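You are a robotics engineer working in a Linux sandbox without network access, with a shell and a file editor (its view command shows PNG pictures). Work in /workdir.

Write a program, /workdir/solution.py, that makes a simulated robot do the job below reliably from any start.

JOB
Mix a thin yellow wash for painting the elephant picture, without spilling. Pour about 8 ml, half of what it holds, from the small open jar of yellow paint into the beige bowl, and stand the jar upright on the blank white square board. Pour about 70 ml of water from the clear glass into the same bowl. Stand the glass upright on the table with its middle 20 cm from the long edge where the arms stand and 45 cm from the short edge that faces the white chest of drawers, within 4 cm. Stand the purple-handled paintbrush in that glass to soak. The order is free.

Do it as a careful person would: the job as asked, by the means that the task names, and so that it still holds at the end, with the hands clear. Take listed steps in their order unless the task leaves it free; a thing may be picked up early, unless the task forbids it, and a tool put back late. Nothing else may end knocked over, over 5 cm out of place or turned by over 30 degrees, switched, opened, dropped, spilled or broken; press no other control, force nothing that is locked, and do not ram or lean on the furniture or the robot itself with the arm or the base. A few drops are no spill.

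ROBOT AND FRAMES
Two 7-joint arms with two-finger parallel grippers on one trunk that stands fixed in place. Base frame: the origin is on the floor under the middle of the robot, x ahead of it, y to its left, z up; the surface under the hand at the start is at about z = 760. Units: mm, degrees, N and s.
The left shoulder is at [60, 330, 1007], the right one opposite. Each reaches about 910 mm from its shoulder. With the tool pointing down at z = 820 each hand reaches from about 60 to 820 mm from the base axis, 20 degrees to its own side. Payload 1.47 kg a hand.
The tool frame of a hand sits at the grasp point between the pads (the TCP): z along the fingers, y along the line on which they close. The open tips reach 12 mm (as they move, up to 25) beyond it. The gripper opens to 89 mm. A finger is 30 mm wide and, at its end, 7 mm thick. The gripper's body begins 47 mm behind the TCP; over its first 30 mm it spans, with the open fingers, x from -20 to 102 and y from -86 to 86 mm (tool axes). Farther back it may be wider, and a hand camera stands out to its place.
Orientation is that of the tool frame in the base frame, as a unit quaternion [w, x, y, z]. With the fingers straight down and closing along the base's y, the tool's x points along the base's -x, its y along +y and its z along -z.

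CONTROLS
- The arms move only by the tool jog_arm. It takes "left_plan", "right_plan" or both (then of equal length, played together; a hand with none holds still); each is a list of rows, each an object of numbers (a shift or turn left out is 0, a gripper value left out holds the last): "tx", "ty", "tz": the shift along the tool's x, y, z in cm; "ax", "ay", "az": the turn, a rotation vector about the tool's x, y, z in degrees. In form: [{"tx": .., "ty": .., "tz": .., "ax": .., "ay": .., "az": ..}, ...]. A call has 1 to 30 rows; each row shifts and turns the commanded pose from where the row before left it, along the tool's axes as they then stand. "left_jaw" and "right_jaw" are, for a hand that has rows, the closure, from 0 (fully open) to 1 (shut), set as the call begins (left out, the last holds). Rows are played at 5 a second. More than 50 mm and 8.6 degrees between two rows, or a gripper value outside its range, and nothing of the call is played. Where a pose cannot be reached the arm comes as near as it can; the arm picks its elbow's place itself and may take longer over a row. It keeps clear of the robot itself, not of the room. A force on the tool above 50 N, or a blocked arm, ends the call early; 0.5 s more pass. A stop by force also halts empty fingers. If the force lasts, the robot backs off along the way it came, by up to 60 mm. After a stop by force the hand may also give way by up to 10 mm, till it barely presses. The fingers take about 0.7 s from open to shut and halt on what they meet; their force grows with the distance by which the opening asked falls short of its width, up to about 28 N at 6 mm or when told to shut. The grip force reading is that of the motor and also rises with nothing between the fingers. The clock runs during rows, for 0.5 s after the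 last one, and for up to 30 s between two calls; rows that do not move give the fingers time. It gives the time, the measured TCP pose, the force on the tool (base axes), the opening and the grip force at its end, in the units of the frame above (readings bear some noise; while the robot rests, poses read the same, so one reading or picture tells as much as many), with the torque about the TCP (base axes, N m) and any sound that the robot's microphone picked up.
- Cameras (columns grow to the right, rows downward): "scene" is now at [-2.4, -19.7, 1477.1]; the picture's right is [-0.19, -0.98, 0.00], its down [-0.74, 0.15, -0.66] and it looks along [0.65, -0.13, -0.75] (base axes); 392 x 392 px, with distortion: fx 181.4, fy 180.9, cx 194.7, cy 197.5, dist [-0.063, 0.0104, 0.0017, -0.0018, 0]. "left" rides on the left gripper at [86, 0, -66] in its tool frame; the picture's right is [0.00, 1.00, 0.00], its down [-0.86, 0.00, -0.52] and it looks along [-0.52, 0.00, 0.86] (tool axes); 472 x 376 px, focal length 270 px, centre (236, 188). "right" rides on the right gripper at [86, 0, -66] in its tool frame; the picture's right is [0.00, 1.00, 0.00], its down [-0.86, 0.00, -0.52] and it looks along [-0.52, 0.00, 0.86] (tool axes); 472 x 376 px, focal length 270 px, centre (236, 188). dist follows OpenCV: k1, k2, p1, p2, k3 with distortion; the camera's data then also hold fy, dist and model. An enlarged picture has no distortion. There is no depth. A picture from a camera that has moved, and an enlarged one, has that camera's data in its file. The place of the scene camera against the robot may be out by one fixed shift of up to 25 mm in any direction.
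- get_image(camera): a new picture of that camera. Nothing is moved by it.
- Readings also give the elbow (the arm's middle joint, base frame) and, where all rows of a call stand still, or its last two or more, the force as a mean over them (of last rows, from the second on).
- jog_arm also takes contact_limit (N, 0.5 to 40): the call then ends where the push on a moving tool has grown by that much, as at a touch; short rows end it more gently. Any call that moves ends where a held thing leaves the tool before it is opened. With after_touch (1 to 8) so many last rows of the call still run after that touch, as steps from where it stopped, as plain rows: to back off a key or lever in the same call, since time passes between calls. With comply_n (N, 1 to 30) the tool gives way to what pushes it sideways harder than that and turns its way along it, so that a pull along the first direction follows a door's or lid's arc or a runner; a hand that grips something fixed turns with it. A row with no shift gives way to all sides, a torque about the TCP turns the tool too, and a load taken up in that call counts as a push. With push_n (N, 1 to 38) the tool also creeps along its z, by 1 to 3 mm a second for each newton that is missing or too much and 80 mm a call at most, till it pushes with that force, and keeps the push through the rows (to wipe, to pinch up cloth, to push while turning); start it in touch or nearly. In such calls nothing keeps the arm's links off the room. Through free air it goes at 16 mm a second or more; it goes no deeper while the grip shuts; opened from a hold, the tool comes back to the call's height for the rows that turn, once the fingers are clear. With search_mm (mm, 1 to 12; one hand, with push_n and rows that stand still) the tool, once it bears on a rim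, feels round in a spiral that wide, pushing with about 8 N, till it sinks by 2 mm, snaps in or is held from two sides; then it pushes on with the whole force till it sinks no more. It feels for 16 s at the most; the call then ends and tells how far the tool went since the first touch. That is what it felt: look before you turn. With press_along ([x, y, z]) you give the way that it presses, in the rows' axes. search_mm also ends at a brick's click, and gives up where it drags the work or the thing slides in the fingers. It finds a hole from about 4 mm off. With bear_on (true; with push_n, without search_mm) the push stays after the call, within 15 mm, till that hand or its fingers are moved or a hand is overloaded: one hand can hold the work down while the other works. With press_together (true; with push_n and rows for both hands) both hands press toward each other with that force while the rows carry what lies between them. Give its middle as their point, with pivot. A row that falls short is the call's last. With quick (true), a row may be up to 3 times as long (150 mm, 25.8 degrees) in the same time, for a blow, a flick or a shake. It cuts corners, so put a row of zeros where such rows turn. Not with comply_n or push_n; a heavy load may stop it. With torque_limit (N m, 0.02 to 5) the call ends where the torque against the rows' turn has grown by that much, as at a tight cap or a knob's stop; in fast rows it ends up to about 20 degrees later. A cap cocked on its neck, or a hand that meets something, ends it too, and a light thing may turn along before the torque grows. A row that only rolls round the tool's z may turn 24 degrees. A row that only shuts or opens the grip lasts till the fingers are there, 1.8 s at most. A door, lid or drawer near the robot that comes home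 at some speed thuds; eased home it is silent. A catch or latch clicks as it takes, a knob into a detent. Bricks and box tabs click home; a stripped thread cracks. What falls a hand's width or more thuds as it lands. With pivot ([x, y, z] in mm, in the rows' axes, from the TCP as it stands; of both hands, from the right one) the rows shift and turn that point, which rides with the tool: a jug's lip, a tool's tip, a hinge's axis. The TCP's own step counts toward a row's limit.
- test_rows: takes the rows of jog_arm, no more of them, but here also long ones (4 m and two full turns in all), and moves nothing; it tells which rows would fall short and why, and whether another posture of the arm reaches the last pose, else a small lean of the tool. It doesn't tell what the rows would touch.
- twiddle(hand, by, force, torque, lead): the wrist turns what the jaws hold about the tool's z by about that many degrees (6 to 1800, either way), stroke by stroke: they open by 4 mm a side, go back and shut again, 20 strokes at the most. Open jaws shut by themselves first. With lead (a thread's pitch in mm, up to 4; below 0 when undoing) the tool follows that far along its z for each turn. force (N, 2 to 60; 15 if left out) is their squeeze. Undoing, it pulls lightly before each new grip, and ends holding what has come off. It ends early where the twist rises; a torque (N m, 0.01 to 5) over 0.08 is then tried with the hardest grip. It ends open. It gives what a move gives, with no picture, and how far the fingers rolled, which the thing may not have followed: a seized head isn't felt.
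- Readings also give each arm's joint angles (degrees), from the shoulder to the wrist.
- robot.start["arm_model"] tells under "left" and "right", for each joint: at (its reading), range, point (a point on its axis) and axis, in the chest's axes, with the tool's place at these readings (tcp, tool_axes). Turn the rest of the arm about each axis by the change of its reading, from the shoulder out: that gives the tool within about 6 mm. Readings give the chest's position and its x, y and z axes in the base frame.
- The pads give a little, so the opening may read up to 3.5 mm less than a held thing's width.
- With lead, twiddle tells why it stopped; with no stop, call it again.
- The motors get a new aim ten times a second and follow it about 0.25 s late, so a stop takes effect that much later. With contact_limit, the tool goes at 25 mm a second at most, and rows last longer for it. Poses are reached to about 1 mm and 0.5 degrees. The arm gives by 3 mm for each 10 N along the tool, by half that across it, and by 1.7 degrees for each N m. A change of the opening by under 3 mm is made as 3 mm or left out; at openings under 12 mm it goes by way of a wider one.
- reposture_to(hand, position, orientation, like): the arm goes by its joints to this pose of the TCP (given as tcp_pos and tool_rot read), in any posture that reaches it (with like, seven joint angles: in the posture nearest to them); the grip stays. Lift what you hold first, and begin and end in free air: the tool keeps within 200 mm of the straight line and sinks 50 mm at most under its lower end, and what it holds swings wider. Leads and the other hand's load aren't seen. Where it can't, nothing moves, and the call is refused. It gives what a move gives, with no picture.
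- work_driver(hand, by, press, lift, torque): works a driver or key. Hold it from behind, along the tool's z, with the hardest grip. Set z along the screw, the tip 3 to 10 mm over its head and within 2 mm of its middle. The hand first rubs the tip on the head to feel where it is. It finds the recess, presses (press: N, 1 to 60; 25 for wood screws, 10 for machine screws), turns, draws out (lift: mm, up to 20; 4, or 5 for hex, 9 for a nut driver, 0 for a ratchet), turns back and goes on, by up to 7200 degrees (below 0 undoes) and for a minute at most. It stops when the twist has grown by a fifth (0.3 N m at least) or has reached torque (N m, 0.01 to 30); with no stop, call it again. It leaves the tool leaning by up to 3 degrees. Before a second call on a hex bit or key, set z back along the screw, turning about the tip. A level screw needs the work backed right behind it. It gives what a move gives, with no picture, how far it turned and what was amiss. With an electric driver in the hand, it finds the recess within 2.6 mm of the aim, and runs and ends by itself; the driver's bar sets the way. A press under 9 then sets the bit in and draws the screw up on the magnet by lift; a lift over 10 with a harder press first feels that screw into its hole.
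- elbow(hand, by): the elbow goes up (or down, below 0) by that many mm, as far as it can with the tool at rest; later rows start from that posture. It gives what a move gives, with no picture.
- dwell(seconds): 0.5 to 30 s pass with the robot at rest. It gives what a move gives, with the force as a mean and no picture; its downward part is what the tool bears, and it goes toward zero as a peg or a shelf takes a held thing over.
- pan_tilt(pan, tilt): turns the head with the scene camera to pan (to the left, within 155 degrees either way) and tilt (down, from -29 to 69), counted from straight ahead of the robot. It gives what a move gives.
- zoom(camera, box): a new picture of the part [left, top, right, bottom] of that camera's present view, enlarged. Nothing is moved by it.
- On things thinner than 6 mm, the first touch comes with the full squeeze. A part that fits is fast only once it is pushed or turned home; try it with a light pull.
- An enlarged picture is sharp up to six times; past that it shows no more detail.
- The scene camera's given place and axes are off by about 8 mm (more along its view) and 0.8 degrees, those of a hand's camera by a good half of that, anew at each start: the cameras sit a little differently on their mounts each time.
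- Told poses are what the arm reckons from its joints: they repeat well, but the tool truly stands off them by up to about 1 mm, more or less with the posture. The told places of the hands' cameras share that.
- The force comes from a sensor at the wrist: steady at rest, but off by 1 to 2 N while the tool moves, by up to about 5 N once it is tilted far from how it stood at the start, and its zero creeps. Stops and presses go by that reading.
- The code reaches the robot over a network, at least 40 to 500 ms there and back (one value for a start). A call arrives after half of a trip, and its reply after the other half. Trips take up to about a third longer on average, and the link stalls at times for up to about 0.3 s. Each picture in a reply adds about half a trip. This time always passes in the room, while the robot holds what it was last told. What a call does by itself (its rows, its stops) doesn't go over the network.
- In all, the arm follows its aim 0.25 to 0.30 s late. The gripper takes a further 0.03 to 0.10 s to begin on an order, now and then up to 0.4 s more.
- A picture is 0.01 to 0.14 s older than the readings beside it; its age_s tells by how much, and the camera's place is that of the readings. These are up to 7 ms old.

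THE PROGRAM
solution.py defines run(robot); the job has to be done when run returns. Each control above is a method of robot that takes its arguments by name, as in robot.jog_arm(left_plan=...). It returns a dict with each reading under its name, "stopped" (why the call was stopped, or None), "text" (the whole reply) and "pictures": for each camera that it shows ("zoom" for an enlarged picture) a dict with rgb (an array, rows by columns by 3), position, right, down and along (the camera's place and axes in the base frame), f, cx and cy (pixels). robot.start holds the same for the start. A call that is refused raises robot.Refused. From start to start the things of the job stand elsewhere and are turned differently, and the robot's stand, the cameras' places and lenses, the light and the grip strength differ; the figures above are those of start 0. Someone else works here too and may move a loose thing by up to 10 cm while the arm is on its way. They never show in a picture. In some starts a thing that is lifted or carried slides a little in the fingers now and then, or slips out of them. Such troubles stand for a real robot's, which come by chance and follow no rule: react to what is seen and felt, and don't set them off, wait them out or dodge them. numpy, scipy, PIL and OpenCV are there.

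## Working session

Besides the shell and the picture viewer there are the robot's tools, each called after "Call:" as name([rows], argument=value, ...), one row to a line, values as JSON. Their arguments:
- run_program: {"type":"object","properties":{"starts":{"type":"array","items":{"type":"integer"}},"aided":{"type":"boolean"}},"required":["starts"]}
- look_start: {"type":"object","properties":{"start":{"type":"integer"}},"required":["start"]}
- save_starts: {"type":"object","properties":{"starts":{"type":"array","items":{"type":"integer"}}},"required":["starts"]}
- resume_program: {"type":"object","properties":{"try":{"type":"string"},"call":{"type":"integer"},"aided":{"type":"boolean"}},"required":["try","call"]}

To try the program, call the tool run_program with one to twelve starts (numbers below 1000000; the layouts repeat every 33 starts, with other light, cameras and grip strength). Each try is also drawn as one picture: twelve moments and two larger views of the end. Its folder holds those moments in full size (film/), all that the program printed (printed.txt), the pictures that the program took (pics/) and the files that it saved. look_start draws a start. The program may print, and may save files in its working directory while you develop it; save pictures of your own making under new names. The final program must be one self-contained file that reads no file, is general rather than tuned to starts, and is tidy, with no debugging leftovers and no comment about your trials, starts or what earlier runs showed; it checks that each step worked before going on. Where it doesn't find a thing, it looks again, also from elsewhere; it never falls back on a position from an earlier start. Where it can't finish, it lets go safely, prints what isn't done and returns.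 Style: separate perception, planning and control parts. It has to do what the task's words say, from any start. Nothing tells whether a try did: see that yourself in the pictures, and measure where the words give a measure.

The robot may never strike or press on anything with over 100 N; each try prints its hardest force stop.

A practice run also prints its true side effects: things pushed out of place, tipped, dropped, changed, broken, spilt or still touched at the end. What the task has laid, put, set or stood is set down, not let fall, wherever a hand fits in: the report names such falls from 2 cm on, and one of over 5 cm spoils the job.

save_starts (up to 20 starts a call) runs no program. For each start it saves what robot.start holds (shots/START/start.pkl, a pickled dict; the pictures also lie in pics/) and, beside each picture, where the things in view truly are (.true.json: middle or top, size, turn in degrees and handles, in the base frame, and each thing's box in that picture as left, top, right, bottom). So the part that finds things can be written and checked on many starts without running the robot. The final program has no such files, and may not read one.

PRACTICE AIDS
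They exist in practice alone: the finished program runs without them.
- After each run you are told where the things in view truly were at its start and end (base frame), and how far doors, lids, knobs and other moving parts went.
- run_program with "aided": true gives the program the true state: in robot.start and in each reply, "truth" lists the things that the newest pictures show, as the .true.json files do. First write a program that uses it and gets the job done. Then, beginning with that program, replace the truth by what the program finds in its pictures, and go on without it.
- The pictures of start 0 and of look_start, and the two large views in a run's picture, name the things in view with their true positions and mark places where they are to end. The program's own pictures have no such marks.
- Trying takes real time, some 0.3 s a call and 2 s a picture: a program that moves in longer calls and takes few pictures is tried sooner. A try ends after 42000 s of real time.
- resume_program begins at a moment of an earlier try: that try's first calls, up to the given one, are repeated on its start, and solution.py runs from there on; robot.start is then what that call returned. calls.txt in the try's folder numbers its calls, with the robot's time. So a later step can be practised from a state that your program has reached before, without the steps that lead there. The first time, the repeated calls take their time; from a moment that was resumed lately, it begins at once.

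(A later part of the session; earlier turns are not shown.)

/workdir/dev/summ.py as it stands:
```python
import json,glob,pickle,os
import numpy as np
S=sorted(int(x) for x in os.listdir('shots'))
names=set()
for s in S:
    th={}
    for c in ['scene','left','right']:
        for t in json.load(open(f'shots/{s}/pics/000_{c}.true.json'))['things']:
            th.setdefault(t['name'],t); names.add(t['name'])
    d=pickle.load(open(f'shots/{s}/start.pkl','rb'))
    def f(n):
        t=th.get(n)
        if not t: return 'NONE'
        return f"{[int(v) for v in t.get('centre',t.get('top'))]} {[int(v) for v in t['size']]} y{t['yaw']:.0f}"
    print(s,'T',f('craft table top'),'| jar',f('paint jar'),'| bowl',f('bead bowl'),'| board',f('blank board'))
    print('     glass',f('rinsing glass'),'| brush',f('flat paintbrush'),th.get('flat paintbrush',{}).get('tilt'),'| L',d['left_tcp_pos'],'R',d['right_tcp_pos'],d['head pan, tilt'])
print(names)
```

Call:
run_program(starts=[0], aided=true)

```text
start 0: the program ran to its end; ended at 8 s after 12 calls; force stops 0; side effects: none; picture: runs/003_start0/film.png
truly, at the start (base frame, mm): paint jar middle [664.0, 386.0, 779.0], turned 1.0 degrees; bead bowl middle [291.0, 10.0, 781.0], turned 151.0 degrees; blank board middle [431.0, 263.0, 762.0], turned 155.0 degrees; rinsing glass middle [765.0, -136.0, 803.0], turned 117.0 degrees; craft table top top [620.0, 150.0, 760.0], turned -90.0 degrees; flat paintbrush middle [568.0, 46.0, 767.0], turned 45.0 degrees; eraser middle [520.0, -150.0, 766.0], turned -65.0 degrees; tape roll middle [530.0, -37.0, 763.0], turned 96.0 degrees; dryer switch middle [676.0, -285.0, 810.0], slid to -0.0 (shut 0.0, open 16.0); mixing cup middle [650.0, -95.0, 776.0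], turned -90.0 degrees; colouring pencil middle [571.0, -373.0, 763.0], turned -2.0 degrees; craft dryer middle [669.0, -283.0, 783.0], turned 160.0 degrees; pencil middle [634.0, -42.0, 763.0], turned -14.0 degrees; colouring pencil middle [577.0, -404.0, 763.0], turned 1.0 degrees; colouring pencil middle [583.0, -434.0, 763.0], turned 4.0 degrees; stick-on mirror middle [532.0, 469.0, 762.0], turned -90.0 degrees
truly, at the end (base frame, mm): paint jar middle [664.0, 386.0, 779.0], turned 1.0 degrees; bead bowl middle [291.0, 10.0, 781.0], turned 151.0 degrees; blank board middle [431.0, 263.0, 762.0], turned 155.0 degrees; rinsing glass middle [765.0, -136.0, 803.0], turned 117.0 degrees; craft table top top [620.0, 150.0, 760.0], turned -90.0 degrees; flat paintbrush middle [568.0, 46.0, 767.0], turned 45.0 degrees; mixing cup middle [650.0, -95.0, 776.0], turned -90.0 degrees; pencil middle [634.0, -42.0, 763.0], turned -14.0 degrees; tape roll middle [530.0, -37.0, 763.0], turned 96.0 degrees; eraser middle [520.0, -150.0, 766.0], turned -65.0 degrees; dryer switch middle [676.0, -285.0, 810.0], slid to -0.0 (shut 0.0, open 16.0); paint jar lid middle [797.0, 40.0, 795.0], turned -80.0 degrees; craft dryer middle [669.0, -283.0, 783.0], turned 160.0 degrees; paint jar middle [797.0, 40.0, 779.0], turned -80.0 degrees; paint jar lid middle [788.0, 102.0, 795.0], turned -67.0 degrees; elephant picture middle [631.0, 129.0, 762.0], turned -107.0 degrees
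truly, parts that move: dryer switch slides from 0 (shut) to 16 (open) mm: -0 at the start, -0 to -0 on the way, -0 at the end; glue pump slides from 0 (shut) to 13 (open) mm: -0 at the start, -0 to -0 on the way, -0 at the end
0.1, -55.0, 56.9, 31.9, 96.0, -171.4]
right_elbow: [223.9, -188.9, 1212.0]
chest position: [-0.1, 0.0, 1007.1]
chest axes: [[1.0, 0.0, 0.0], [0.0, 1.0, 0.0], [0.0, 0.0, 1.0]]
head pan, tilt: [0.1, 50.0] dict_keys([])
[{'name': 'paint jar', 'centre': [664.0, 386.0, 779.0], 'size': [32.0, 32.0, 38.0], 'yaw': 1.0, 'tilt': 0, 'foot_top_z': [760.0, 798.0]}, {'name': 'bead bowl', 'centre': [291.0, 10.0, 781.0], 'size': [120.0, 117.0, 41.0], 'yaw': 151.0, 'tilt': 0, 'foot_top_z': [760.0, 801.0]}, {'name': 'blank board', 'centre': [431.0, 263.0, 762.0], 'size': [152.0, 152.0, 5.0], 'yaw': 155.0, 'tilt': 0, 'foot_top_z': [760.0, 765.0]}, {'name': 'rinsing glass', 'centre': [765.0, -136.0, 803.0], 'size': [72.0, 70.0, 85.0], 'yaw': 117.0, 'tilt': 0, 'foot_top_z': [760.0, 845.0]}, {'name': 'craft table top', 'top': [620.0, 150.0, 760.0], 'size': [1460.0, 780.0], 'yaw': -90.0}, {'name': 'flat paintbrush', 'centre': [568.0, 46.0, 767.0], 'size': [189.0, 7.0, 7.0], 'yaw': 45.0, 'tilt': 4, 'foot_top_z': [759.0, 775.0]}, {'name': 'mixing cup', 'centre': [650.0, -95.0, 776.0], 'size': [56.0, 55.0, 33.0], 'yaw': -90.0, 'tilt': 0, 'foot_top_z': [760.0, 793.0]}, {'name': 'pencil', 'centre': [634.0, -42.0, 763.0], 'size': [172.0, 7.0, 6.0], 'yaw': -14.0, 'tilt': 0, 'foot_top_z': [760.0, 766.0]}, {'name': 'tape roll', 'centre': [530.0, -37.0, 763.0], 'size': [43.0, 41.0, 6.0], 'yaw': 96.0, 'tilt': 0, 'foot_top_z': [760.0, 766.0]}, {'name': 'eraser', 'centre': [520.0, -150.0, 766.0], 'size': [42.0, 20.0, 12.0], 'yaw': -65.0, 'tilt': 0, 'foot_top_z': [760.0, 772.0]}, {'name':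 'dryer switch', 'centre': [676.0, -285.0, 810.0], 'handles': [[676.0, -285.0, 813.0]], 'moves': 'slides', 'axis': [-0.94, 0.34, 0.0], 'now': -0.0, 'shut_open': [0.0, 16.0]}, {'name': 'craft dryer', 'centre': [669.0, -283.0, 783.0], 'size': [202.0, 46.0, 47.0], 'yaw': 160.0, 'tilt': 0, 'foot_top_z': [760.0, 807.0]}, {'name': 'paint jar lid', 'centre': [788.0, 102.0, 795.0], 'size': [32.0, 32.0, 11.0], 'yaw': -67.0, 'tilt': 0, 'foot_top_z': [790.0, 801.0]}, {'name': 'elephant picture', 'centre': [631.0, 129.0, 762.0], 'size': [155.0, 155.0, 5.0], 'yaw': -107.0, 'tilt': 0, 'foot_top_z': [760.0, 765.0]}, {'name': 'paint jar', 'centre': [788.0, 102.0, 779.0], 'size': [32.0, 32.0, 38.0], 'yaw': -67.0, 'tilt': 0, 'foot_top_z': [760.0, 798.0]}, {'name': 'glue pump', 'centre': [944.0, 50.0, 905.0], 'handles': [[955.0, 50.0, 916.0]], 'moves': 'slides', 'axis': [0.0, 0.0, -1.0], 'now': -0.0, 'shut_open': [0.0, 13.0]}]
```

```bash
cd /workdir; ls -R runs/003_start0 | head -70; cat runs/003_start0/calls.txt; cut -c1-900 runs/003_start0/printed.txt | head -120
```

```text
runs/003_start0:
calls.txt
film
film.png
pics
printed.txt
solution.py

runs/003_start0/film:
00_0s.png
01_0s.png
02_7s.png
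03_7s.png
04_7s.png
05_7s.png
06_7s.png
07_7s.png
08_7s.png
09_7s.png
10_8s.png
11_8s.png

runs/003_start0/pics:
000_left.json
000_left.png
000_right.json
000_right.png
000_scene.json
000_scene.png
001_zoom.json
001_zoom.png
002_zoom.json
002_zoom.png
003_zoom.json
003_zoom.png
004_zoom.json
004_zoom.png
005_zoom.json
005_zoom.png
006_zoom.json
006_zoom.png
007_zoom.json
007_zoom.png
012_scene.json
012_scene.png
1 0.1 s zoom
2 0.4 s zoom
3 0.6 s zoom
4 0.9 s zoom
5 1.2 s zoom
6 1.4 s zoom
7 1.7 s zoom
8 1.9 s test_rows
9 3.9 s jog_arm
10 6.6 s dwell
11 6.8 s get_image
12 8.2 s pan_tilt
['Refused', '__class__', '__delattr__', '__dict__', '__dir__', '__doc__', '__eq__', '__firstlineno__', '__format__', '__ge__', '__getattr__', '__getattribute__', '__getstate__', '__gt__', '__hash__', '__init__', '__init_subclass__', '__le__', '__lt__', '__module__', '__ne__', '__new__', '__reduce__', '__reduce_ex__', '__repr__', '__setattr__', '__sizeof__', '__static_attributes__', '__str__', '__subclasshook__', '__weakref__', '_answer', '_n', 'start']
3.76 times; it has an f, cx and cy of its own
{'position': array([ 336.7, -187.9, 1132.6]), 'right': array([ 1.2e-03,  1.0e+00, -2.0e-04]), 'down': array([ 0.8559, -0.0009,  0.5171]), 'along': array([ 5.171e-01, -8.000e-04, -8.559e-01]), 'f': 1016.0, 'cx': 108.2, 'cy': -195.5, 'age_s': 0.101, 'rgb': (376, 472, 3)}
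{'position': array([ 336.7, -187.8, 1132.6]), 'right': array([ 1.4e-03,  1.0e+00, -2.0e-04]), 'down': array([ 0.8558, -0.0011,  0.5172]), 'along': array([ 0.5172, -0.0009, -0.8558]), 'f': 396.9, 'cx': 125.4, 'cy': 99.9, 'age_s': 0.105, 'rgb': (376, 472, 3)}
{'position': array([  -2.4,  -19.7, 1477.1]), 'right': array([-0.194, -0.981,  0.   ]), 'down': array([-0.7382,  0.146 , -0.6586]), 'along': array([ 0.6461, -0.1277, -0.7525]), 'f': 420.9, 'cx': 378.3, 'cy': 165.9, 'age_s': 0.116, 'rgb': (392, 392, 3)}
{'position': array([  -2.4,  -19.7, 1477.1]), 'right': array([-0.194, -0.981,  0.   ]), 'down': array([-0.7382,  0.146 , -0.6586]), 'along': array([ 0.6461, -0.1277, -0.7525]), 'f': 162.8, 'cx': 192.7, 'cy': 199.2, 'age_s': 0.1, 'rgb': (392, 392, 3)}
{'stopped': None, 'text': 'right hand would fall short: row 1, 2 (row 1: the arm is stretched; short by 99.0 mm and 0.0 degrees; no clear posture reaches the last pose from here)', 'right hand would fall short': 'row 1, 2 (row 1: the arm is stretched; short by 99.0 mm and 0.0 degrees; no clear posture reaches the last pose from here)', 'truth': [{'name': 'paint jar', 'centre': [664.0, 386.0, 779.0], 'size': [32.0, 32.0, 38.0], 'yaw': 1.0, 'tilt': 0, 'foot_top_z': [760.0, 798.0]}, {'name': 'bead bowl', 'centre': [291.0, 10.0, 781.0], 'size': [120.0, 117.0, 41.0], 'yaw': 151.0, 'tilt': 0, 'foot_top_z': [760.0, 801.0]}, {'name': 'blank board', 'centre': [431.0, 263.0, 762.0], 'size': [152.0, 152.0, 5.0], 'yaw': 155.0, 'tilt': 0, 'foot_top_z': [760.0, 765.0]}, {'name': 'rinsing glass', 'centre': [765.0, -136.0, 803.0], 'size': [72.0, 70.0, 85.0], 'yaw': 117.0, 'tilt': 0, 'foot_top_z': [760.0
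clock: 3.9
left_tcp_pos: [331.8, 624.1, 1111.9]
left_tool_rot: [-0.001, -0.004, 1.0, -0.002]
left_force: [0.0, 0.1, 0.4]
left_wrist_torque: [0.0, 0.02, 0.0]
left_gripper_width: 88.7
left_grip_force: 0.0
left_joint angles: [-44.9, -14.3, -2.0, 108.0, -0.4, 86.4, 133.5]
left_elbow: [42.9, 316.0, 1304.1]
right_tcp_pos: [623.3, -87.6, 1067.3]
right_tool_rot: [0.001, 0.0, 1.0, -0.001]
right_force: [0.2, 0.2, 0.1]
right_wrist_torque: [-0.04, 0.03, 0.0]
right_gripper_width: 88.7
right_grip_force: 0.0
right_joint angles: [52.1, 40.2, -54.9, 56.7, 31.9, 96.1, -171.4]
right_elbow: [224.2, -189.0, 1211.3]
right joints allow a turn about the tool's z of: [350.0, 0.0]
chest position: [-0.1, 0.0, 1007.1]
chest axes: [[1.0, 0.0001, 0.0], [-0.0001, 1.0, 0.0], [0.0, 0.0, 1.0]]
head pan, tilt: [-11.2, 48.8] dict_keys(['stopped', 'text', 'clock', 'left_tcp_pos', 'left_tool_rot', 'left_force', 'left_wrist_torque', 'left_gripper_width', 'left_grip_force', 'left_joint angles', 'left_elbow', 'right_tcp_pos', 'right_tool_rot', 'right_force', 'right_wrist_torque', 'right_gripper_width', 'right_grip_force', 'right_joint angles', 'right_elbow', "right joints allow a turn about the tool's z of", 'chest position', 'chest axes', 'head pan, tilt', 'truth', 'pictures']) dict_keys([])
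clock: 6.6
left_tcp_pos: [331.8, 624.1, 1111.9]
left_tool_rot: [-0.001, -0.004, 1.0, -0.002]
left_force: [0.0, 0.2, 0.6]
left_mean force: [0.05, 0.09, 0.38]
left_wrist_torque: [-0.03, 0.01, 0.0]
left_gripper_width: 88.7
left_grip_force: 0.1
left_joint angles: [-44.9, -14.3, -2.0, 108.0, -0.4, 86.5, 133.5]
left_elbow: [42.9, 316.0, 1304.1]
right_tcp_pos: [623.2, -87.9, 1067.8]
right_tool_rot: [0.002, 0.001, 1.0, -0.001]
right_force: [0.0, -0.1, -0.3]
right_mean force: [0.04, 0.03, -0.16]
right_wrist_torque: [0.0, 0.01, 0.01]
right_gripper_width: 88.7
right_grip_force: 0.0
right_joint angles: [52.2, 40.1, -55.0, 56.9, 31.9, 96.0, -171.4]
right_elbow: [223.9, -188.9, 1212.0]
chest position: [-0.1, 0.0, 1007.1]
chest axes: [[1.0, 0.0, 0.0], [0.0, 1.0, 0.0], [0.0, 0.0, 1.0]]
head pan, tilt: [-11.2, 48.8] dict_keys(['stopped', 'text', 'clock', 'left_tcp_pos', 'left_tool_rot', 'left_force', 'left_mean force', 'left_wrist_torque', 'left_gripper_width', 'left_grip_force', 'left_joint angles', 'left_elbow', 'right_tcp_pos', 'right_tool_rot', 'right_force', 'right_mean force', 'right_wrist_torque', 'right_gripper_width', 'right_grip_force', 'right_joint angles', 'right_elbow', 'chest position', 'chest axes', 'head pan, tilt', 'truth', 'pictures'])
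taken dict_keys(['stopped', 'text', 'taken', 'truth', 'pictures'])
clock: 8.2
left_tcp_pos: [331.8, 624.1, 1111.9]
left_tool_rot: [-0.001, -0.004, 1.0, -0.002]
left_force: [0.1, 0.1, 0.5]
left_wrist_torque: [-0.02, 0.03, 0.0]
left_gripper_width: 88.7
left_grip_force: 0.1
left_joint angles: [-44.9, -14.3, -2.0, 108.0, -0.4, 86.5, 133.5]
left_elbow: [42.9, 316.0, 1304.1]
right_tcp_pos: [623.2, -87.9, 1067.8]
right_tool_rot: [0.002, 0.001, 1.0, -0.001]
right_force: [0.1, -0.1, -0.3]
right_wrist_torque: [0.0, 0.02, 0.0]
right_gripper_width: 88.7
right_grip_force: 0.0
right_joint angles: [52.2, 40.1, -55.0, 56.9, 31.9, 96.0, -171.4]
right_elbow: [223.9, -188.9, 1212.0]
chest position: [-0.1, 0.0, 1007.1]
chest axes: [[1.0, 0.0, 0.0], [0.0, 1.0, 0.0], [0.0, 0.0, 1.0]]
head pan, tilt: [0.1, 50.0] dict_keys([])
[{'name': 'paint jar', 'centre': [664.0, 386.0, 779.0], 'size': [32.0, 32.0, 38.0], 'yaw': 1.0, 'tilt': 0, 'foot_top_z': [760.0, 798.0]}, {'name': 'bead bowl', 'centre': [291.0, 10.0, 781.0], 'size': [120.0, 117.0, 41.0], 'yaw': 151.0, 'tilt': 0, 'foot_top_z': [760.0, 801.0]}, {'name': 'blank board', 'centre': [431.0, 263.0, 762.0], 'size': [152.0, 152.0, 5.0], 'yaw': 155.0, 'tilt': 0, 'foot_top_z': [760.0, 765.0]}, {'name': 'rinsing glass', 'centre': [765.0, -136.0, 803.0], 'size': [72.0, 70.0, 85.0], 'yaw': 117.0, 'tilt': 0, 'foot_top_z': [760.0, 845.0]}, {'name': 'craft table top', 'top': [620.0, 150.0, 760.0], 'size': [1460.0, 780.0], 'yaw': -90.0}, {'name': 'flat paintbrush', 'centre': [568.0, 46.0, 767.0], 'size': [189.0, 7.0, 7.0], 'yaw': 45.0, 'tilt': 4, 'foot_top_z': [759.0, 775.0]}, {'name': 'mixing cup', 'centre': [650.0, -95.0, 776.0], 'size': [56.0, 55.0, 33.0], 'yaw': -90.0
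```

View /workdir/runs/003_start0/film.png

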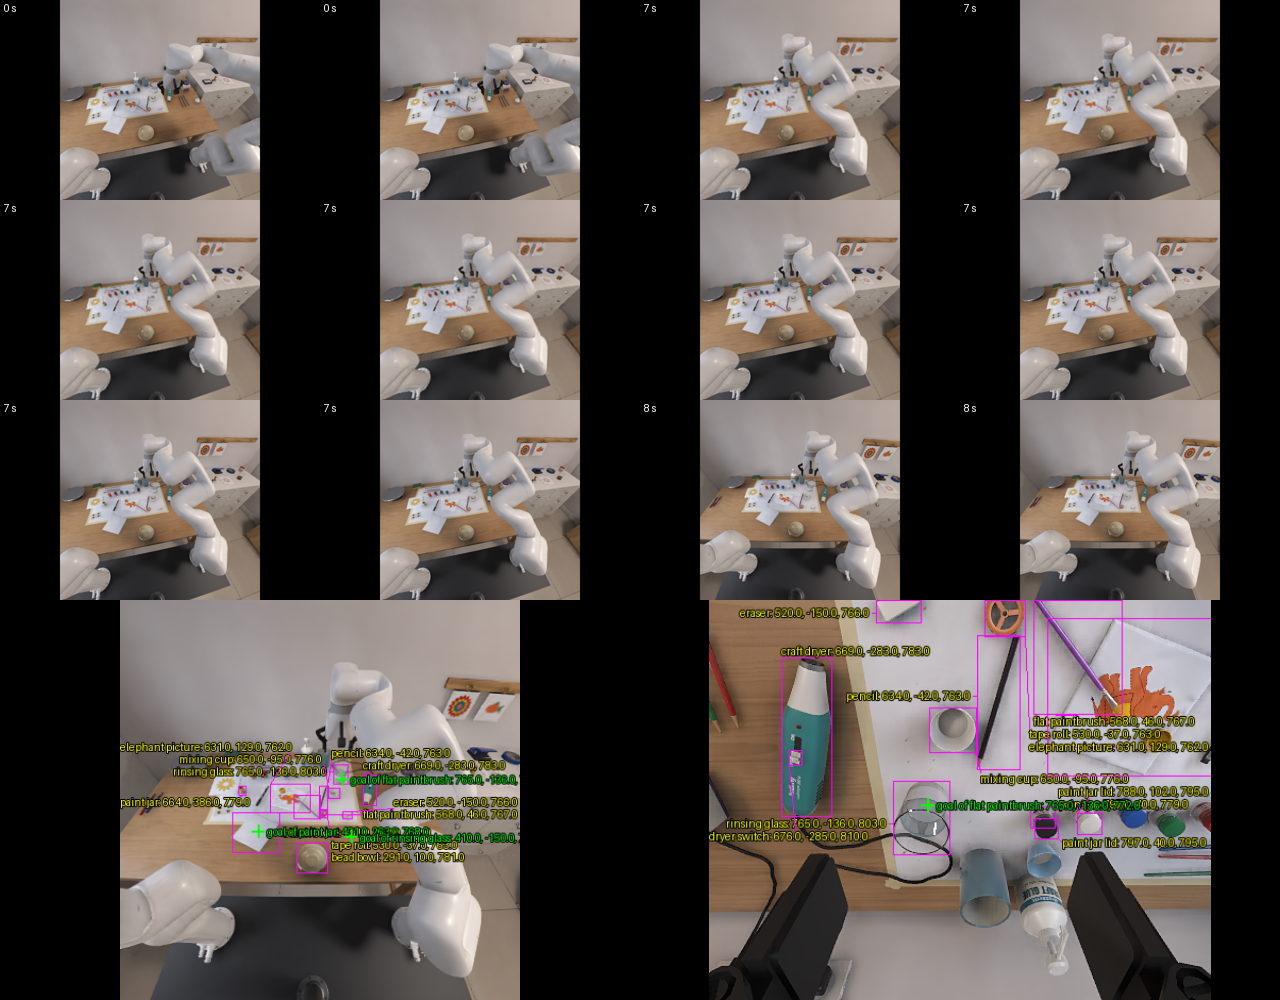

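```bash
cd /workdir; cat > dev/mont.py <<'E'
import sys,cv2,numpy as np,os
def mont(files,out,cols=3,scale=1.0,labels=None):
    ims=[]
    for i,f in enumerate(files):
        im=cv2.imread(f) if isinstance(f,str) else f
        if scale!=1: im=cv2.resize(im,None,fx=scale,fy=scale,interpolation=cv2.INTER_CUBIC if scale>1 else cv2.INTER_AREA)
        else: im=im.copy()
        lab=labels[i] if labels else (os.path.basename(f)[:-4] if isinstance(f,str) else str(i))
        cv2.putText(im,lab,(4,14),0,0.45,(0,0,255),1,cv2.LINE_AA)
        ims.append(im)
    H=max(i.shape[0] for i in ims); W=max(i.shape[1] for i in ims)
    rows=(len(ims)+cols-1)//cols
    M=np.zeros((rows*H,cols*W,3),np.uint8)
    for k,im in enumerate(ims):
        r,c=divmod(k,cols); M[r*H:r*H+im.shape[0],c*W:c*W+im.shape[1]]=im
    cv2.imwrite(out,M)
if __name__=='__main__':
    mont(sys.argv[4:],sys.argv[1],int(sys.argv[2]),float(sys.argv[3]))
E
python3 dev/mont.py dev/v.png 3 1.1 runs/003_start0/pics/00[1-57]_zoom.png
```

```text
(no output)
```

View /workdir/dev/v.png

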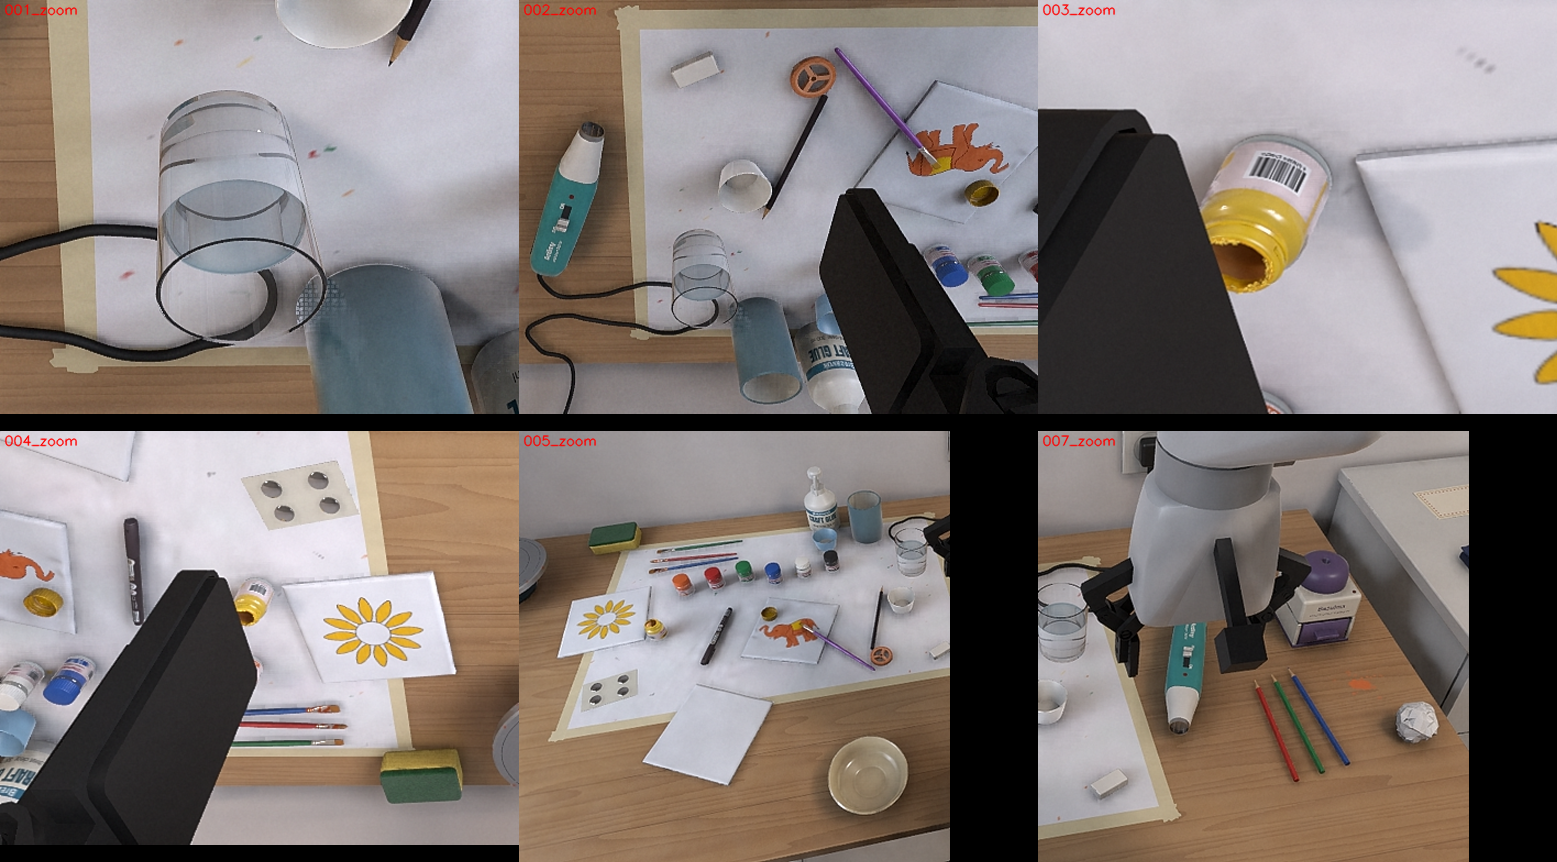

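```bash
cd /workdir; python3 - <<'E'
import pickle,os,numpy as np,json
from scipy.spatial.transform import Rotation as Ro
np.set_printoptions(precision=2,suppress=True,linewidth=200)
S=sorted(int(x) for x in os.listdir('shots'))
for s in S[:14]:
    d=pickle.load(open(f'shots/{s}/start.pkl','rb'))
    o=[]
    for h in ['left','right']:
        q=d[h+'_tool_rot'];R=Ro.from_quat([*q[1:],q[0]]).as_matrix();p=np.array(d[h+'_tcp_pos']);c=d['pictures'][h]
        o.append(f"{R.T@(c['position']-p)} {R.T@c['along']} f{c['f']} {c['cx']},{c['cy']} {c.get('dist','')}")
    c=d['pictures']['scene']
    print(s,*o,c['position'],c['f'],c['rgb'].shape)
for s in [18,14,9,29]:
    print([ (t['name'],t['centre'],t.get('tilt')) for t in json.load(open(f'shots/{s}/pics/000_right.true.json'))['things'] if t['name'] in('rinsing glass',)])
E
python3 dev/mont.py dev/v.png 3 1.1 shots/{18,14,9,29,27,30}/pics/000_right.png shots/{9,29,31}/pics/000_left.png
```

```text
0 [ 88.14  -0.54 -66.12] [-0.52  0.    0.86] f270.2 236.0,188.0  [ 86.5   0.  -64.9] [-0.52 -0.    0.86] f270.2 236.0,188.0  [  -2.4  -19.7 1477.1] 181.4 (392, 392, 3)
1 [ 83.9  -0.2 -66.1] [-0.52 -0.    0.85] f270.2 236.0,188.0  [ 86.57   0.3  -64.67] [-0.52 -0.    0.85] f270.2 236.0,188.0  [  -7.3  -22.6 1471.9] 199.3 (392, 392, 3)
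2 [ 85.4  -1.9 -66. ] [-0.52  0.    0.86] f270.2 236.0,188.0  [ 86.4   0.1 -65. ] [-0.52  0.    0.86] f270.2 236.0,188.0  [ -11.5  -28.5 1469.2] 181.2 (392, 392, 3)
3 [ 87.9  -2.1 -65.8] [-0.52 -0.    0.86] f270.2 236.0,188.0  [ 86.    0.  -64.6] [-0.52 -0.    0.86] f270.2 236.0,188.0  [  -7.7  -16.  1470. ] 189.3 (392, 392, 3)
4 [ 85.1  -1.7 -66.1] [-0.52 -0.    0.86] f270.2 236.0,188.0  [ 86.23   0.34 -65.03] [-0.52 -0.    0.86] f270.2 236.0,188.0  [ -17.6  -29.2 1463.3] 189.7 (392, 392, 3)
5 [ 88.07  -0.5  -65.88] [-0.51  0.    0.86] f270.2 236.0,188.0  [ 86.5  -0.5 -65.2] [-0.52 -0.    0.86] f270.2 236.0,188.0  [  -4.7   -4.5 1472. ] 191.3 (392, 392, 3)
6 [ 88.8  -0.7 -65.8] [-0.52  0.    0.86] f270.2 236.0,188.0  [ 86.3  -0.1 -64.8] [-0.52  0.    0.86] f270.2 236.0,188.0  [  -6.9  -23.1 1472.6] 196.9 (392, 392, 3)
7 [ 87.8  -1.7 -66.4] [-0.52  0.    0.86] f270.2 236.0,188.0  [ 86.1  -0.2 -64.7] [-0.52  0.    0.86] f270.2 236.0,188.0  [  -6.9  -13.6 1470.4] 184.7 (392, 392, 3)
8 [ 85.11   2.16 -66.  ] [-0.52 -0.    0.86] f270.2 236.0,188.0  [ 86.57   0.73 -64.57] [-0.52 -0.    0.86] f270.2 236.0,188.0  [ -15.3  -15.5 1462.2] 177.8 (392, 392, 3)
9 [ 87.87  -1.93 -65.87] [-0.52 -0.    0.86] f270.2 236.0,188.0  [ 86.23   0.1  -64.53] [-0.52 -0.    0.86] f270.2 236.0,188.0  [ -19.2  -33.7 1463.5] 217.7 (392, 392, 3)
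10 [ 88.5   -1.51 -65.81] [-0.52 -0.    0.86] f270.2 236.0,188.0  [ 86.1   0.  -64.8] [-0.52 -0.    0.86] f270.2 236.0,188.0  [  -5.3  -17.8 1473.2] 202.1 (392, 392, 3)
12 [ 84.2   -1.03 -65.9 ] [-0.52 -0.    0.86] f270.2 236.0,188.0  [ 86.5   0.4 -65. ] [-0.52 -0.    0.86] f270.2 236.0,188.0  [ -11.9  -24.7 1467.6] 170.7 (392, 392, 3)
13 [ 86.4   2.5 -66.2] [-0.52 -0.    0.86] f270.2 236.0,188.0  [ 86.77   0.03 -64.97] [-0.52  0.    0.86] f270.2 236.0,188.0  [ -18.9  -30.9 1462.8] 172.2 (392, 392, 3)
14 [ 88.5  -0.6 -65.8] [-0.52 -0.    0.86] f270.2 236.0,188.0  [ 86.17  -0.3  -64.97] [-0.52  0.    0.86] f270.2 236.0,188.0  [  -6.5  -20.2 1472.4] 185.6 (392, 392, 3)
[('rinsing glass', [876.0, -282.0, 808.0], 12)]
[('rinsing glass', [935.0, -252.0, 803.0], 0)]
[('rinsing glass', [764.0, -238.0, 803.0], 0)]
[('rinsing glass', [779.0, -205.0, 803.0], 0)]
```

View /workdir/dev/v.png

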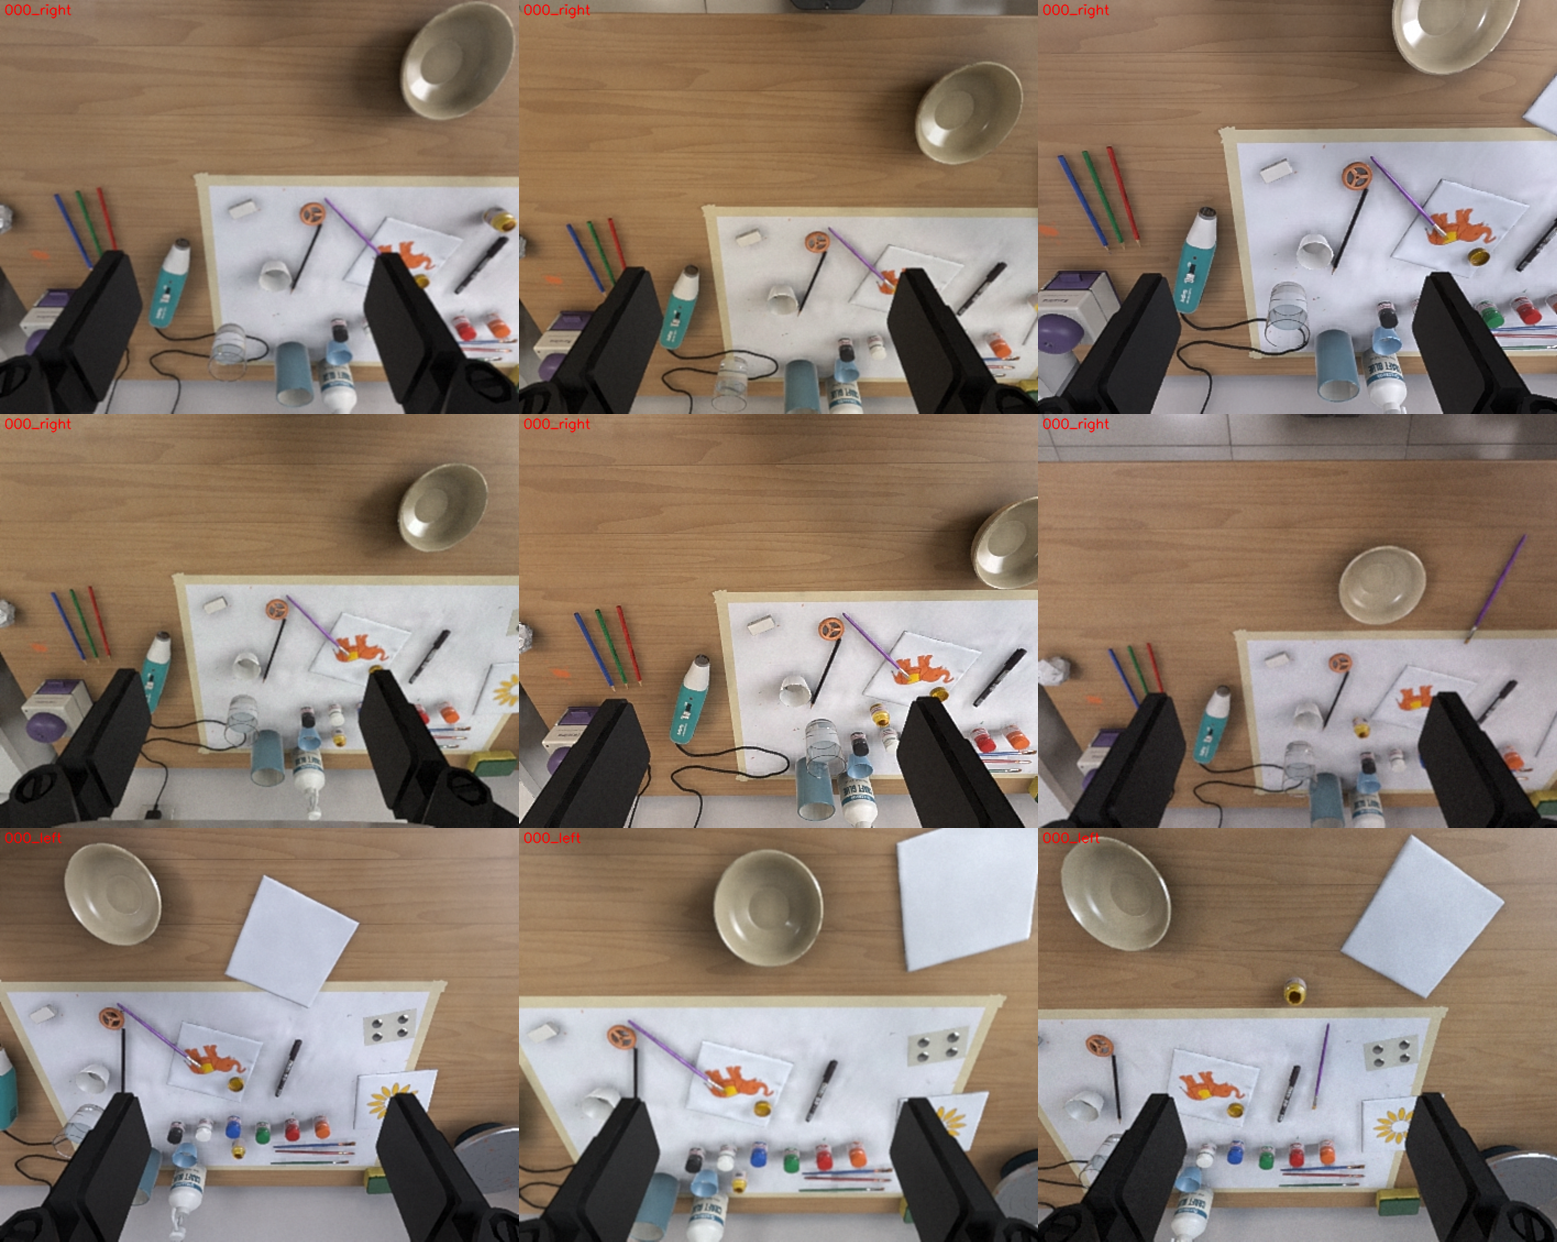

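```bash
cd /workdir
cat > dev/base.py <<'E'
import math, time, json
import numpy as np, cv2
from scipy.spatial.transform import Rotation
UP=np.array([0.,0.,1.])
def rot(v): return Rotation.from_rotvec(np.asarray(v,float),degrees=True).as_matrix()
def rotvec(R): return Rotation.from_matrix(R).as_rotvec(degrees=True)
def frame(yaw,pitch):
    a,p=math.radians(yaw),math.radians(pitch)
    z=np.array([math.cos(p)*math.cos(a),math.cos(p)*math.sin(a),-math.sin(p)])
    x=np.array([math.sin(p)*math.cos(a),math.sin(p)*math.sin(a),math.cos(p)])
    return np.column_stack([x,np.cross(z,x),z])
def quat(R):
    q=Rotation.from_matrix(R).as_quat(); return [float(q[3]),*map(float,q[:3])]
class Kin:
    def __init__(s,m,chest):
        s.q0=np.array(m['at']); s.lim=np.array(m['range']); s.pt=np.array(m['point'])+chest
        s.ax=np.array(m['axis']); s.ax/=np.linalg.norm(s.ax,axis=1)[:,None]
        s.p0=np.array(m['tcp'])+chest; s.R0=np.array(m['tool_axes']).T
    def fk(s,q):
        R=np.eye(3);t=np.zeros(3);P=[];A=[]
        for i in range(7):
            p=R@s.pt[i]+t;a=R@s.ax[i];P.append(p);A.append(a)
            D=rot(a*(q[i]-s.q0[i]));R=D@R;t=D@(t-p)+p
        return R@s.p0+t,R@s.R0,np.array(P),np.array(A)
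    def ik(s,p,R,seed,pref=None):
        q=np.array(seed,float)
        for it in range(100):
            c,C,P,A=s.fk(q)
            e=np.r_[p-c,np.radians(rotvec(R@C.T))*200]
            J=np.vstack([np.cross(A,c-P).T,A.T*200])
            Ji=J.T@np.linalg.inv(J@J.T+100*np.eye(6))
            d=np.degrees(Ji@e)
            if pref is not None and it<60: d+=0.3*(np.eye(7)-np.linalg.pinv(J)@J)@(np.array([0,0,1,0,0.3,0,0])*(pref-q))
            d*=min(1,15/max(1e-9,abs(d).max()))
            q=np.clip(q+d,s.lim[:,0]+3,s.lim[:,1]-3)
            if abs(d).max()<0.01: break
        return q,np.linalg.norm(e)
class Arm:
    def __init__(s,robot,side):
        s.robot=robot;s.side=side;s.kin=Kin(robot.start['arm_model'][side],np.array(robot.start['chest position']));s.take(robot.start)
    def take(s,r):
        h=s.side;s.r=r;s.p=np.array(r[h+'_tcp_pos']);q=r[h+'_tool_rot'];s.R=Rotation.from_quat([*q[1:],q[0]]).as_matrix()
        s.q=np.array(r[h+'_joint angles']);s.w=r[h+'_gripper_width'];s.F=np.array(r.get(h+'_mean force',r[h+'_force']))
        if r.get('stopped'): print('STOP',r['stopped'])
        return r
    def rows(s,poses):
        p,R=s.p,s.R;out=[]
        for p2,R2 in poses:
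            t=R.T@(p2-p)/10;a=rotvec(R.T@R2)
            out.append(dict(zip(['tx','ty','tz','ax','ay','az'],map(float,[*t,*a]))));p,R=p2,R2
        return out
    def play(s,poses,**k):
        for i in range(0,len(poses),30):
            r=s.take(s.robot.jog_arm(**{s.side+'_plan':s.rows(poses[i:i+30])},**k))
            if r['stopped']: break
        return r
    def line(s,p,R,v=150,w=25,pivot=np.zeros(3)):
        a=s.p+s.R@pivot;b=p+R@pivot;rv=rotvec(s.R.T@R)
        n=max(2,int(math.ceil(5*1.57*max(np.linalg.norm(p-s.p)/v,np.linalg.norm(rv)/w))))
        out=[]
        for i in range(1,n+1):
            u=(1-math.cos(math.pi*i/n))/2;C=s.R@rot(rv*u);out.append((a+(b-a)*u-C@pivot,C))
        return out
    def move(s,p,R=None,v=150,w=25,pivot=np.zeros(3),**k):
        return s.play(s.line(np.array(p,float),s.R if R is None else R,v,w,pivot),**k)
    def jaw(s,width,n=5):
        return s.take(s.robot.jog_arm(**{s.side+'_plan':[{'tx':0.}]*n,s.side+'_jaw':float(np.clip(1-width/89,0,1))}))
    def repost(s,p,R):
        p=np.array(p,float);sg=-1 if s.side=='left' else 1
        y=math.degrees(math.atan2(p[1]+sg*330,p[0]-60))
        seed=np.array([sg*y,0,0,100,0,60,0.])
        q,e=s.kin.ik(p,R,seed,seed);print('ik',q.round(),round(e,2))
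        return s.take(s.robot.reposture_to(hand=s.side,position=p.tolist(),orientation=quat(R),like=q.tolist()))
    def show(s,tag=''): print(tag,s.side,s.r['clock'],s.p,'q',s.q,'w',s.w,'F',s.F,'g',s.r[s.side+'_grip_force'])
def project(pic,X):
    d=np.asarray(X,float)-pic['position'];z=d@pic['along']
    return np.stack([pic['cx']+pic['f']*(d@pic['right'])/z,pic['cy']+pic['f']*(d@pic['down'])/z],-1)
def zoom_at(robot,arm,X,radius):
    R=arm.R;c=dict(position=arm.p+R@[86,0,-66],right=R[:,1],down=R@[-.856,0,-.517],along=R@[-.517,0,.856],f=270.2,cx=236,cy=188)
    u,v=project(c,X);h=max(376/12,radius*270/((np.array(X)-c['position'])@c['along']));w=h*472/376
    h=min(h,188);w=min(w,236);u=np.clip(u,w,472-w);v=np.clip(v,h,376-h)
    return robot.zoom(camera=arm.side,box=[float(u-w),float(v-h),float(u+w),float(v+h)])['pictures']['zoom']
def look_pose(X,yaw,elev,dist,up=10):
    R=frame(yaw,elev-31.1+up);a,e=math.radians(yaw),math.radians(elev)
    c=np.array(X,float)-dist*np.array([math.cos(e)*math.cos(a),math.cos(e)*math.sin(a),-math.sin(e)])
    return c-R@[86,0,-66],R
def truth(r,name,near=None):
    L=[t for t in r['truth'] if t['name']==name]
    if near is not None: L.sort(key=lambda t:np.linalg.norm(np.array(t['centre'])[:2]-near[:2]))
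    return L[0]
E
cat > dev/e1.py <<'E'
def run(robot):
    L=Arm(robot,'left');Rr=Arm(robot,'right');r=robot.start
    jar=np.array(truth(r,'paint jar')['centre']);gl=np.array(truth(r,'rinsing glass')['centre']);bowl=np.array(truth(r,'bead bowl')['centre'])
    L.repost([450,350,1050],frame(0,59));L.show()
    Rr.repost([450,-300,1050],frame(0,59));Rr.show()
    robot.get_image(camera='left');robot.get_image(camera='right');robot.get_image(camera='scene')
    for el,d in [(89,200),(70,200),(50,220),(30,300)]:
        p,R=look_pose(jar,5,el,d);L.move(p,R);L.show(el);zoom_at(robot,L,jar,30)
    L.move([450,450,1050],frame(0,59))
    for el,d in [(89,280),(60,280),(40,300),(25,380)]:
        p,R=look_pose(gl,15,el,d);Rr.move(p,R);Rr.show(el);zoom_at(robot,Rr,gl,65)
    Rr.move([450,-300,1050],frame(0,59))
    for el,d in [(89,280),(60,280)]:
        p,R=look_pose(bowl,55,el,d);Rr.move(p,R);Rr.show(el);zoom_at(robot,Rr,bowl,70)
    robot.get_image(camera='scene')
E
cat dev/base.py dev/e1.py > solution.py
```

```text
(no output)
```

Call:
run_program(starts=[0], aided=true)

```text
start 0: the program ran to its end; ended at 46 s after 28 calls; force stops 0; side effects: none; picture: runs/004_start0/film.png
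truly, at the start (base frame, mm): paint jar middle [664.0, 386.0, 779.0], turned 1.0 degrees; bead bowl middle [291.0, 10.0, 781.0], turned 151.0 degrees; blank board middle [431.0, 263.0, 762.0], turned 155.0 degrees; rinsing glass middle [765.0, -136.0, 803.0], turned 117.0 degrees; craft table top top [620.0, 150.0, 760.0], turned -90.0 degrees; flat paintbrush middle [568.0, 46.0, 767.0], turned 45.0 degrees; eraser middle [520.0, -150.0, 766.0], turned -65.0 degrees; tape roll middle [530.0, -37.0, 763.0], turned 96.0 degrees; dryer switch middle [676.0, -285.0, 810.0], slid to -0.0 (shut 0.0, open 16.0); mixing cup middle [650.0, -95.0, 776.0], turned -90.0 degrees; colouring pencil middle [571.0, -373.0, 763.0], turned -2.0 degrees; craft dryer middle [669.0, -283.0, 783.0], turned 160.0 degrees; pencil middle [634.0, -42.0, 763.0], turned -14.0 degrees; colouring pencil middle [577.0, -404.0, 763.0], turned 1.0 degrees; colouring pencil middle [583.0, -434.0, 763.0], turned 4.0 degrees; stick-on mirror middle [532.0, 469.0, 762.0], turned -90.0 degrees
truly, at the end (base frame, mm): paint jar middle [664.0, 386.0, 779.0], turned 1.0 degrees; bead bowl middle [291.0, 10.0, 781.0], turned 151.0 degrees; blank board middle [431.0, 263.0, 762.0], turned 155.0 degrees; rinsing glass middle [765.0, -136.0, 803.0], turned 117.0 degrees; craft table top top [620.0, 150.0, 760.0], turned -90.0 degrees; flat paintbrush middle [568.0, 46.0, 767.0], turned 45.0 degrees; stick-on mirror middle [541.0, 425.0, 762.0], turned -90.0 degrees; stick-on mirror middle [532.0, 469.0, 762.0], turned -90.0 degrees; backing card middle [550.0, 450.0, 760.0], turned -78.0 degrees; stick-on mirror middle [568.0, 431.0, 762.0], turned -90.0 degrees; stick-on mirror middle [559.0, 474.0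, 762.0], turned -90.0 degrees; marker cap middle [593.0, 285.0, 766.0], turned 75.0 degrees; marker pen middle [644.0, 272.0, 766.0], turned 75.0 degrees; flower picture middle [725.0, 495.0, 762.0], turned -84.0 degrees; paint jar lid middle [672.0, 173.0, 770.0], turned -90.0 degrees; elephant picture middle [631.0, 129.0, 762.0], turned -107.0 degrees
truly, parts that move: dryer switch slides from 0 (shut) to 16 (open) mm: -0 at the start, -0 to -0 on the way, -0 at the end
ik [ -3. -40.  -1. 150.   2.  40.  -5.] 0.0
 left 3.6 [ 450.   350.4 1050. ] q [ -2.2 -40.5  -1.4 150.1   1.3  39.5  -4.2] w 88.7 F [-0.2  0.2 -0.2] g 0.2
ik [  4. -40.   1. 150.  -3.  40.   7.] 0.0
 right 7.3 [ 449.8 -300.3 1050.3] q [  4.8 -40.3   0.7 149.8  -3.9  39.7   7.8] w 88.7 F [ 0.2  0.  -0.3] g 0.0
89 left 11.3 [605.8 380.7 885.8] q [ -3.3   9.   -2.  129.1   1.4  19.6  -1.5] w 88.7 F [-0.3  0.3  0.1] g 0.1
70 left 13.4 [574.1 377.3 860.8] q [-10.6   9.4   6.4 149.1   4.3 -19.5  -4.3] w 88.7 F [-0.4  0.2 -0.1] g 0.0
50 left 15.8 [540.1 376.2 840. ] q [ -9.4  27.9   3.5 157.3  -0.5 -66.1  -1.7] w 88.7 F [-0.6  0.3 -0.1] g 0.1
30 left 19.3 [456.7 367.5 834.2] q [-77.9  93.9  49.  163.9 -31.3 -93.7 -82.8] w 88.7 F [-1.   0.1 -0.2] g 0.2
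89 right 25.0 [ 708.3 -150.6  990.2] q [10.5 23.2  6.  90.6 -3.6 43.9  2.8] w 88.7 F [ 0.1  0.1 -0.2] g 0.1
60 right 27.8 [ 626.1 -173.5  937.1] q [ 26.8  10.5 -13.  138.4  -6.3 -19.8   7.3] w 88.7 F [ 0.  -0.2 -0.6] g 0.1
40 right 30.2 [ 576.7 -187.3  893.4] q [ 29.3  29.1 -14.9 149.1  -1.7 -68.4   7.9] w 88.7 F [ 0.   0.1 -0.2] g 0.2
25 right 33.9 [ 490.6 -209.4  873.4] q [ 90.7  98.7 -60.7 159.8  26.5 -86.8  88.4] w 88.7 F [ 0.   0.2 -0.1] g 0.0
89 right 42.8 [257.7 -37.8 966. ] q [ 134.1   59.9 -121.1  137.6 -111.5  -76.9  111.7] w 88.7 F [-0.1 -0.2  0. ] g 0.1
60 right 45.6 [214.7 -99.8 921.9] q [ 174.7   58.1 -160.7  181.  -100.6  -48.2   80.5] w 88.7 F [-0.1 -0.1 -0.2] g 0.1
```

```bash
cd /workdir; python3 dev/mont.py dev/v.png 4 0.85 $(ls runs/004_start0/pics/*.png | grep -v 000_ | head -12); ls runs/004_start0/pics/*.png | wc -l
```

```text
17
```

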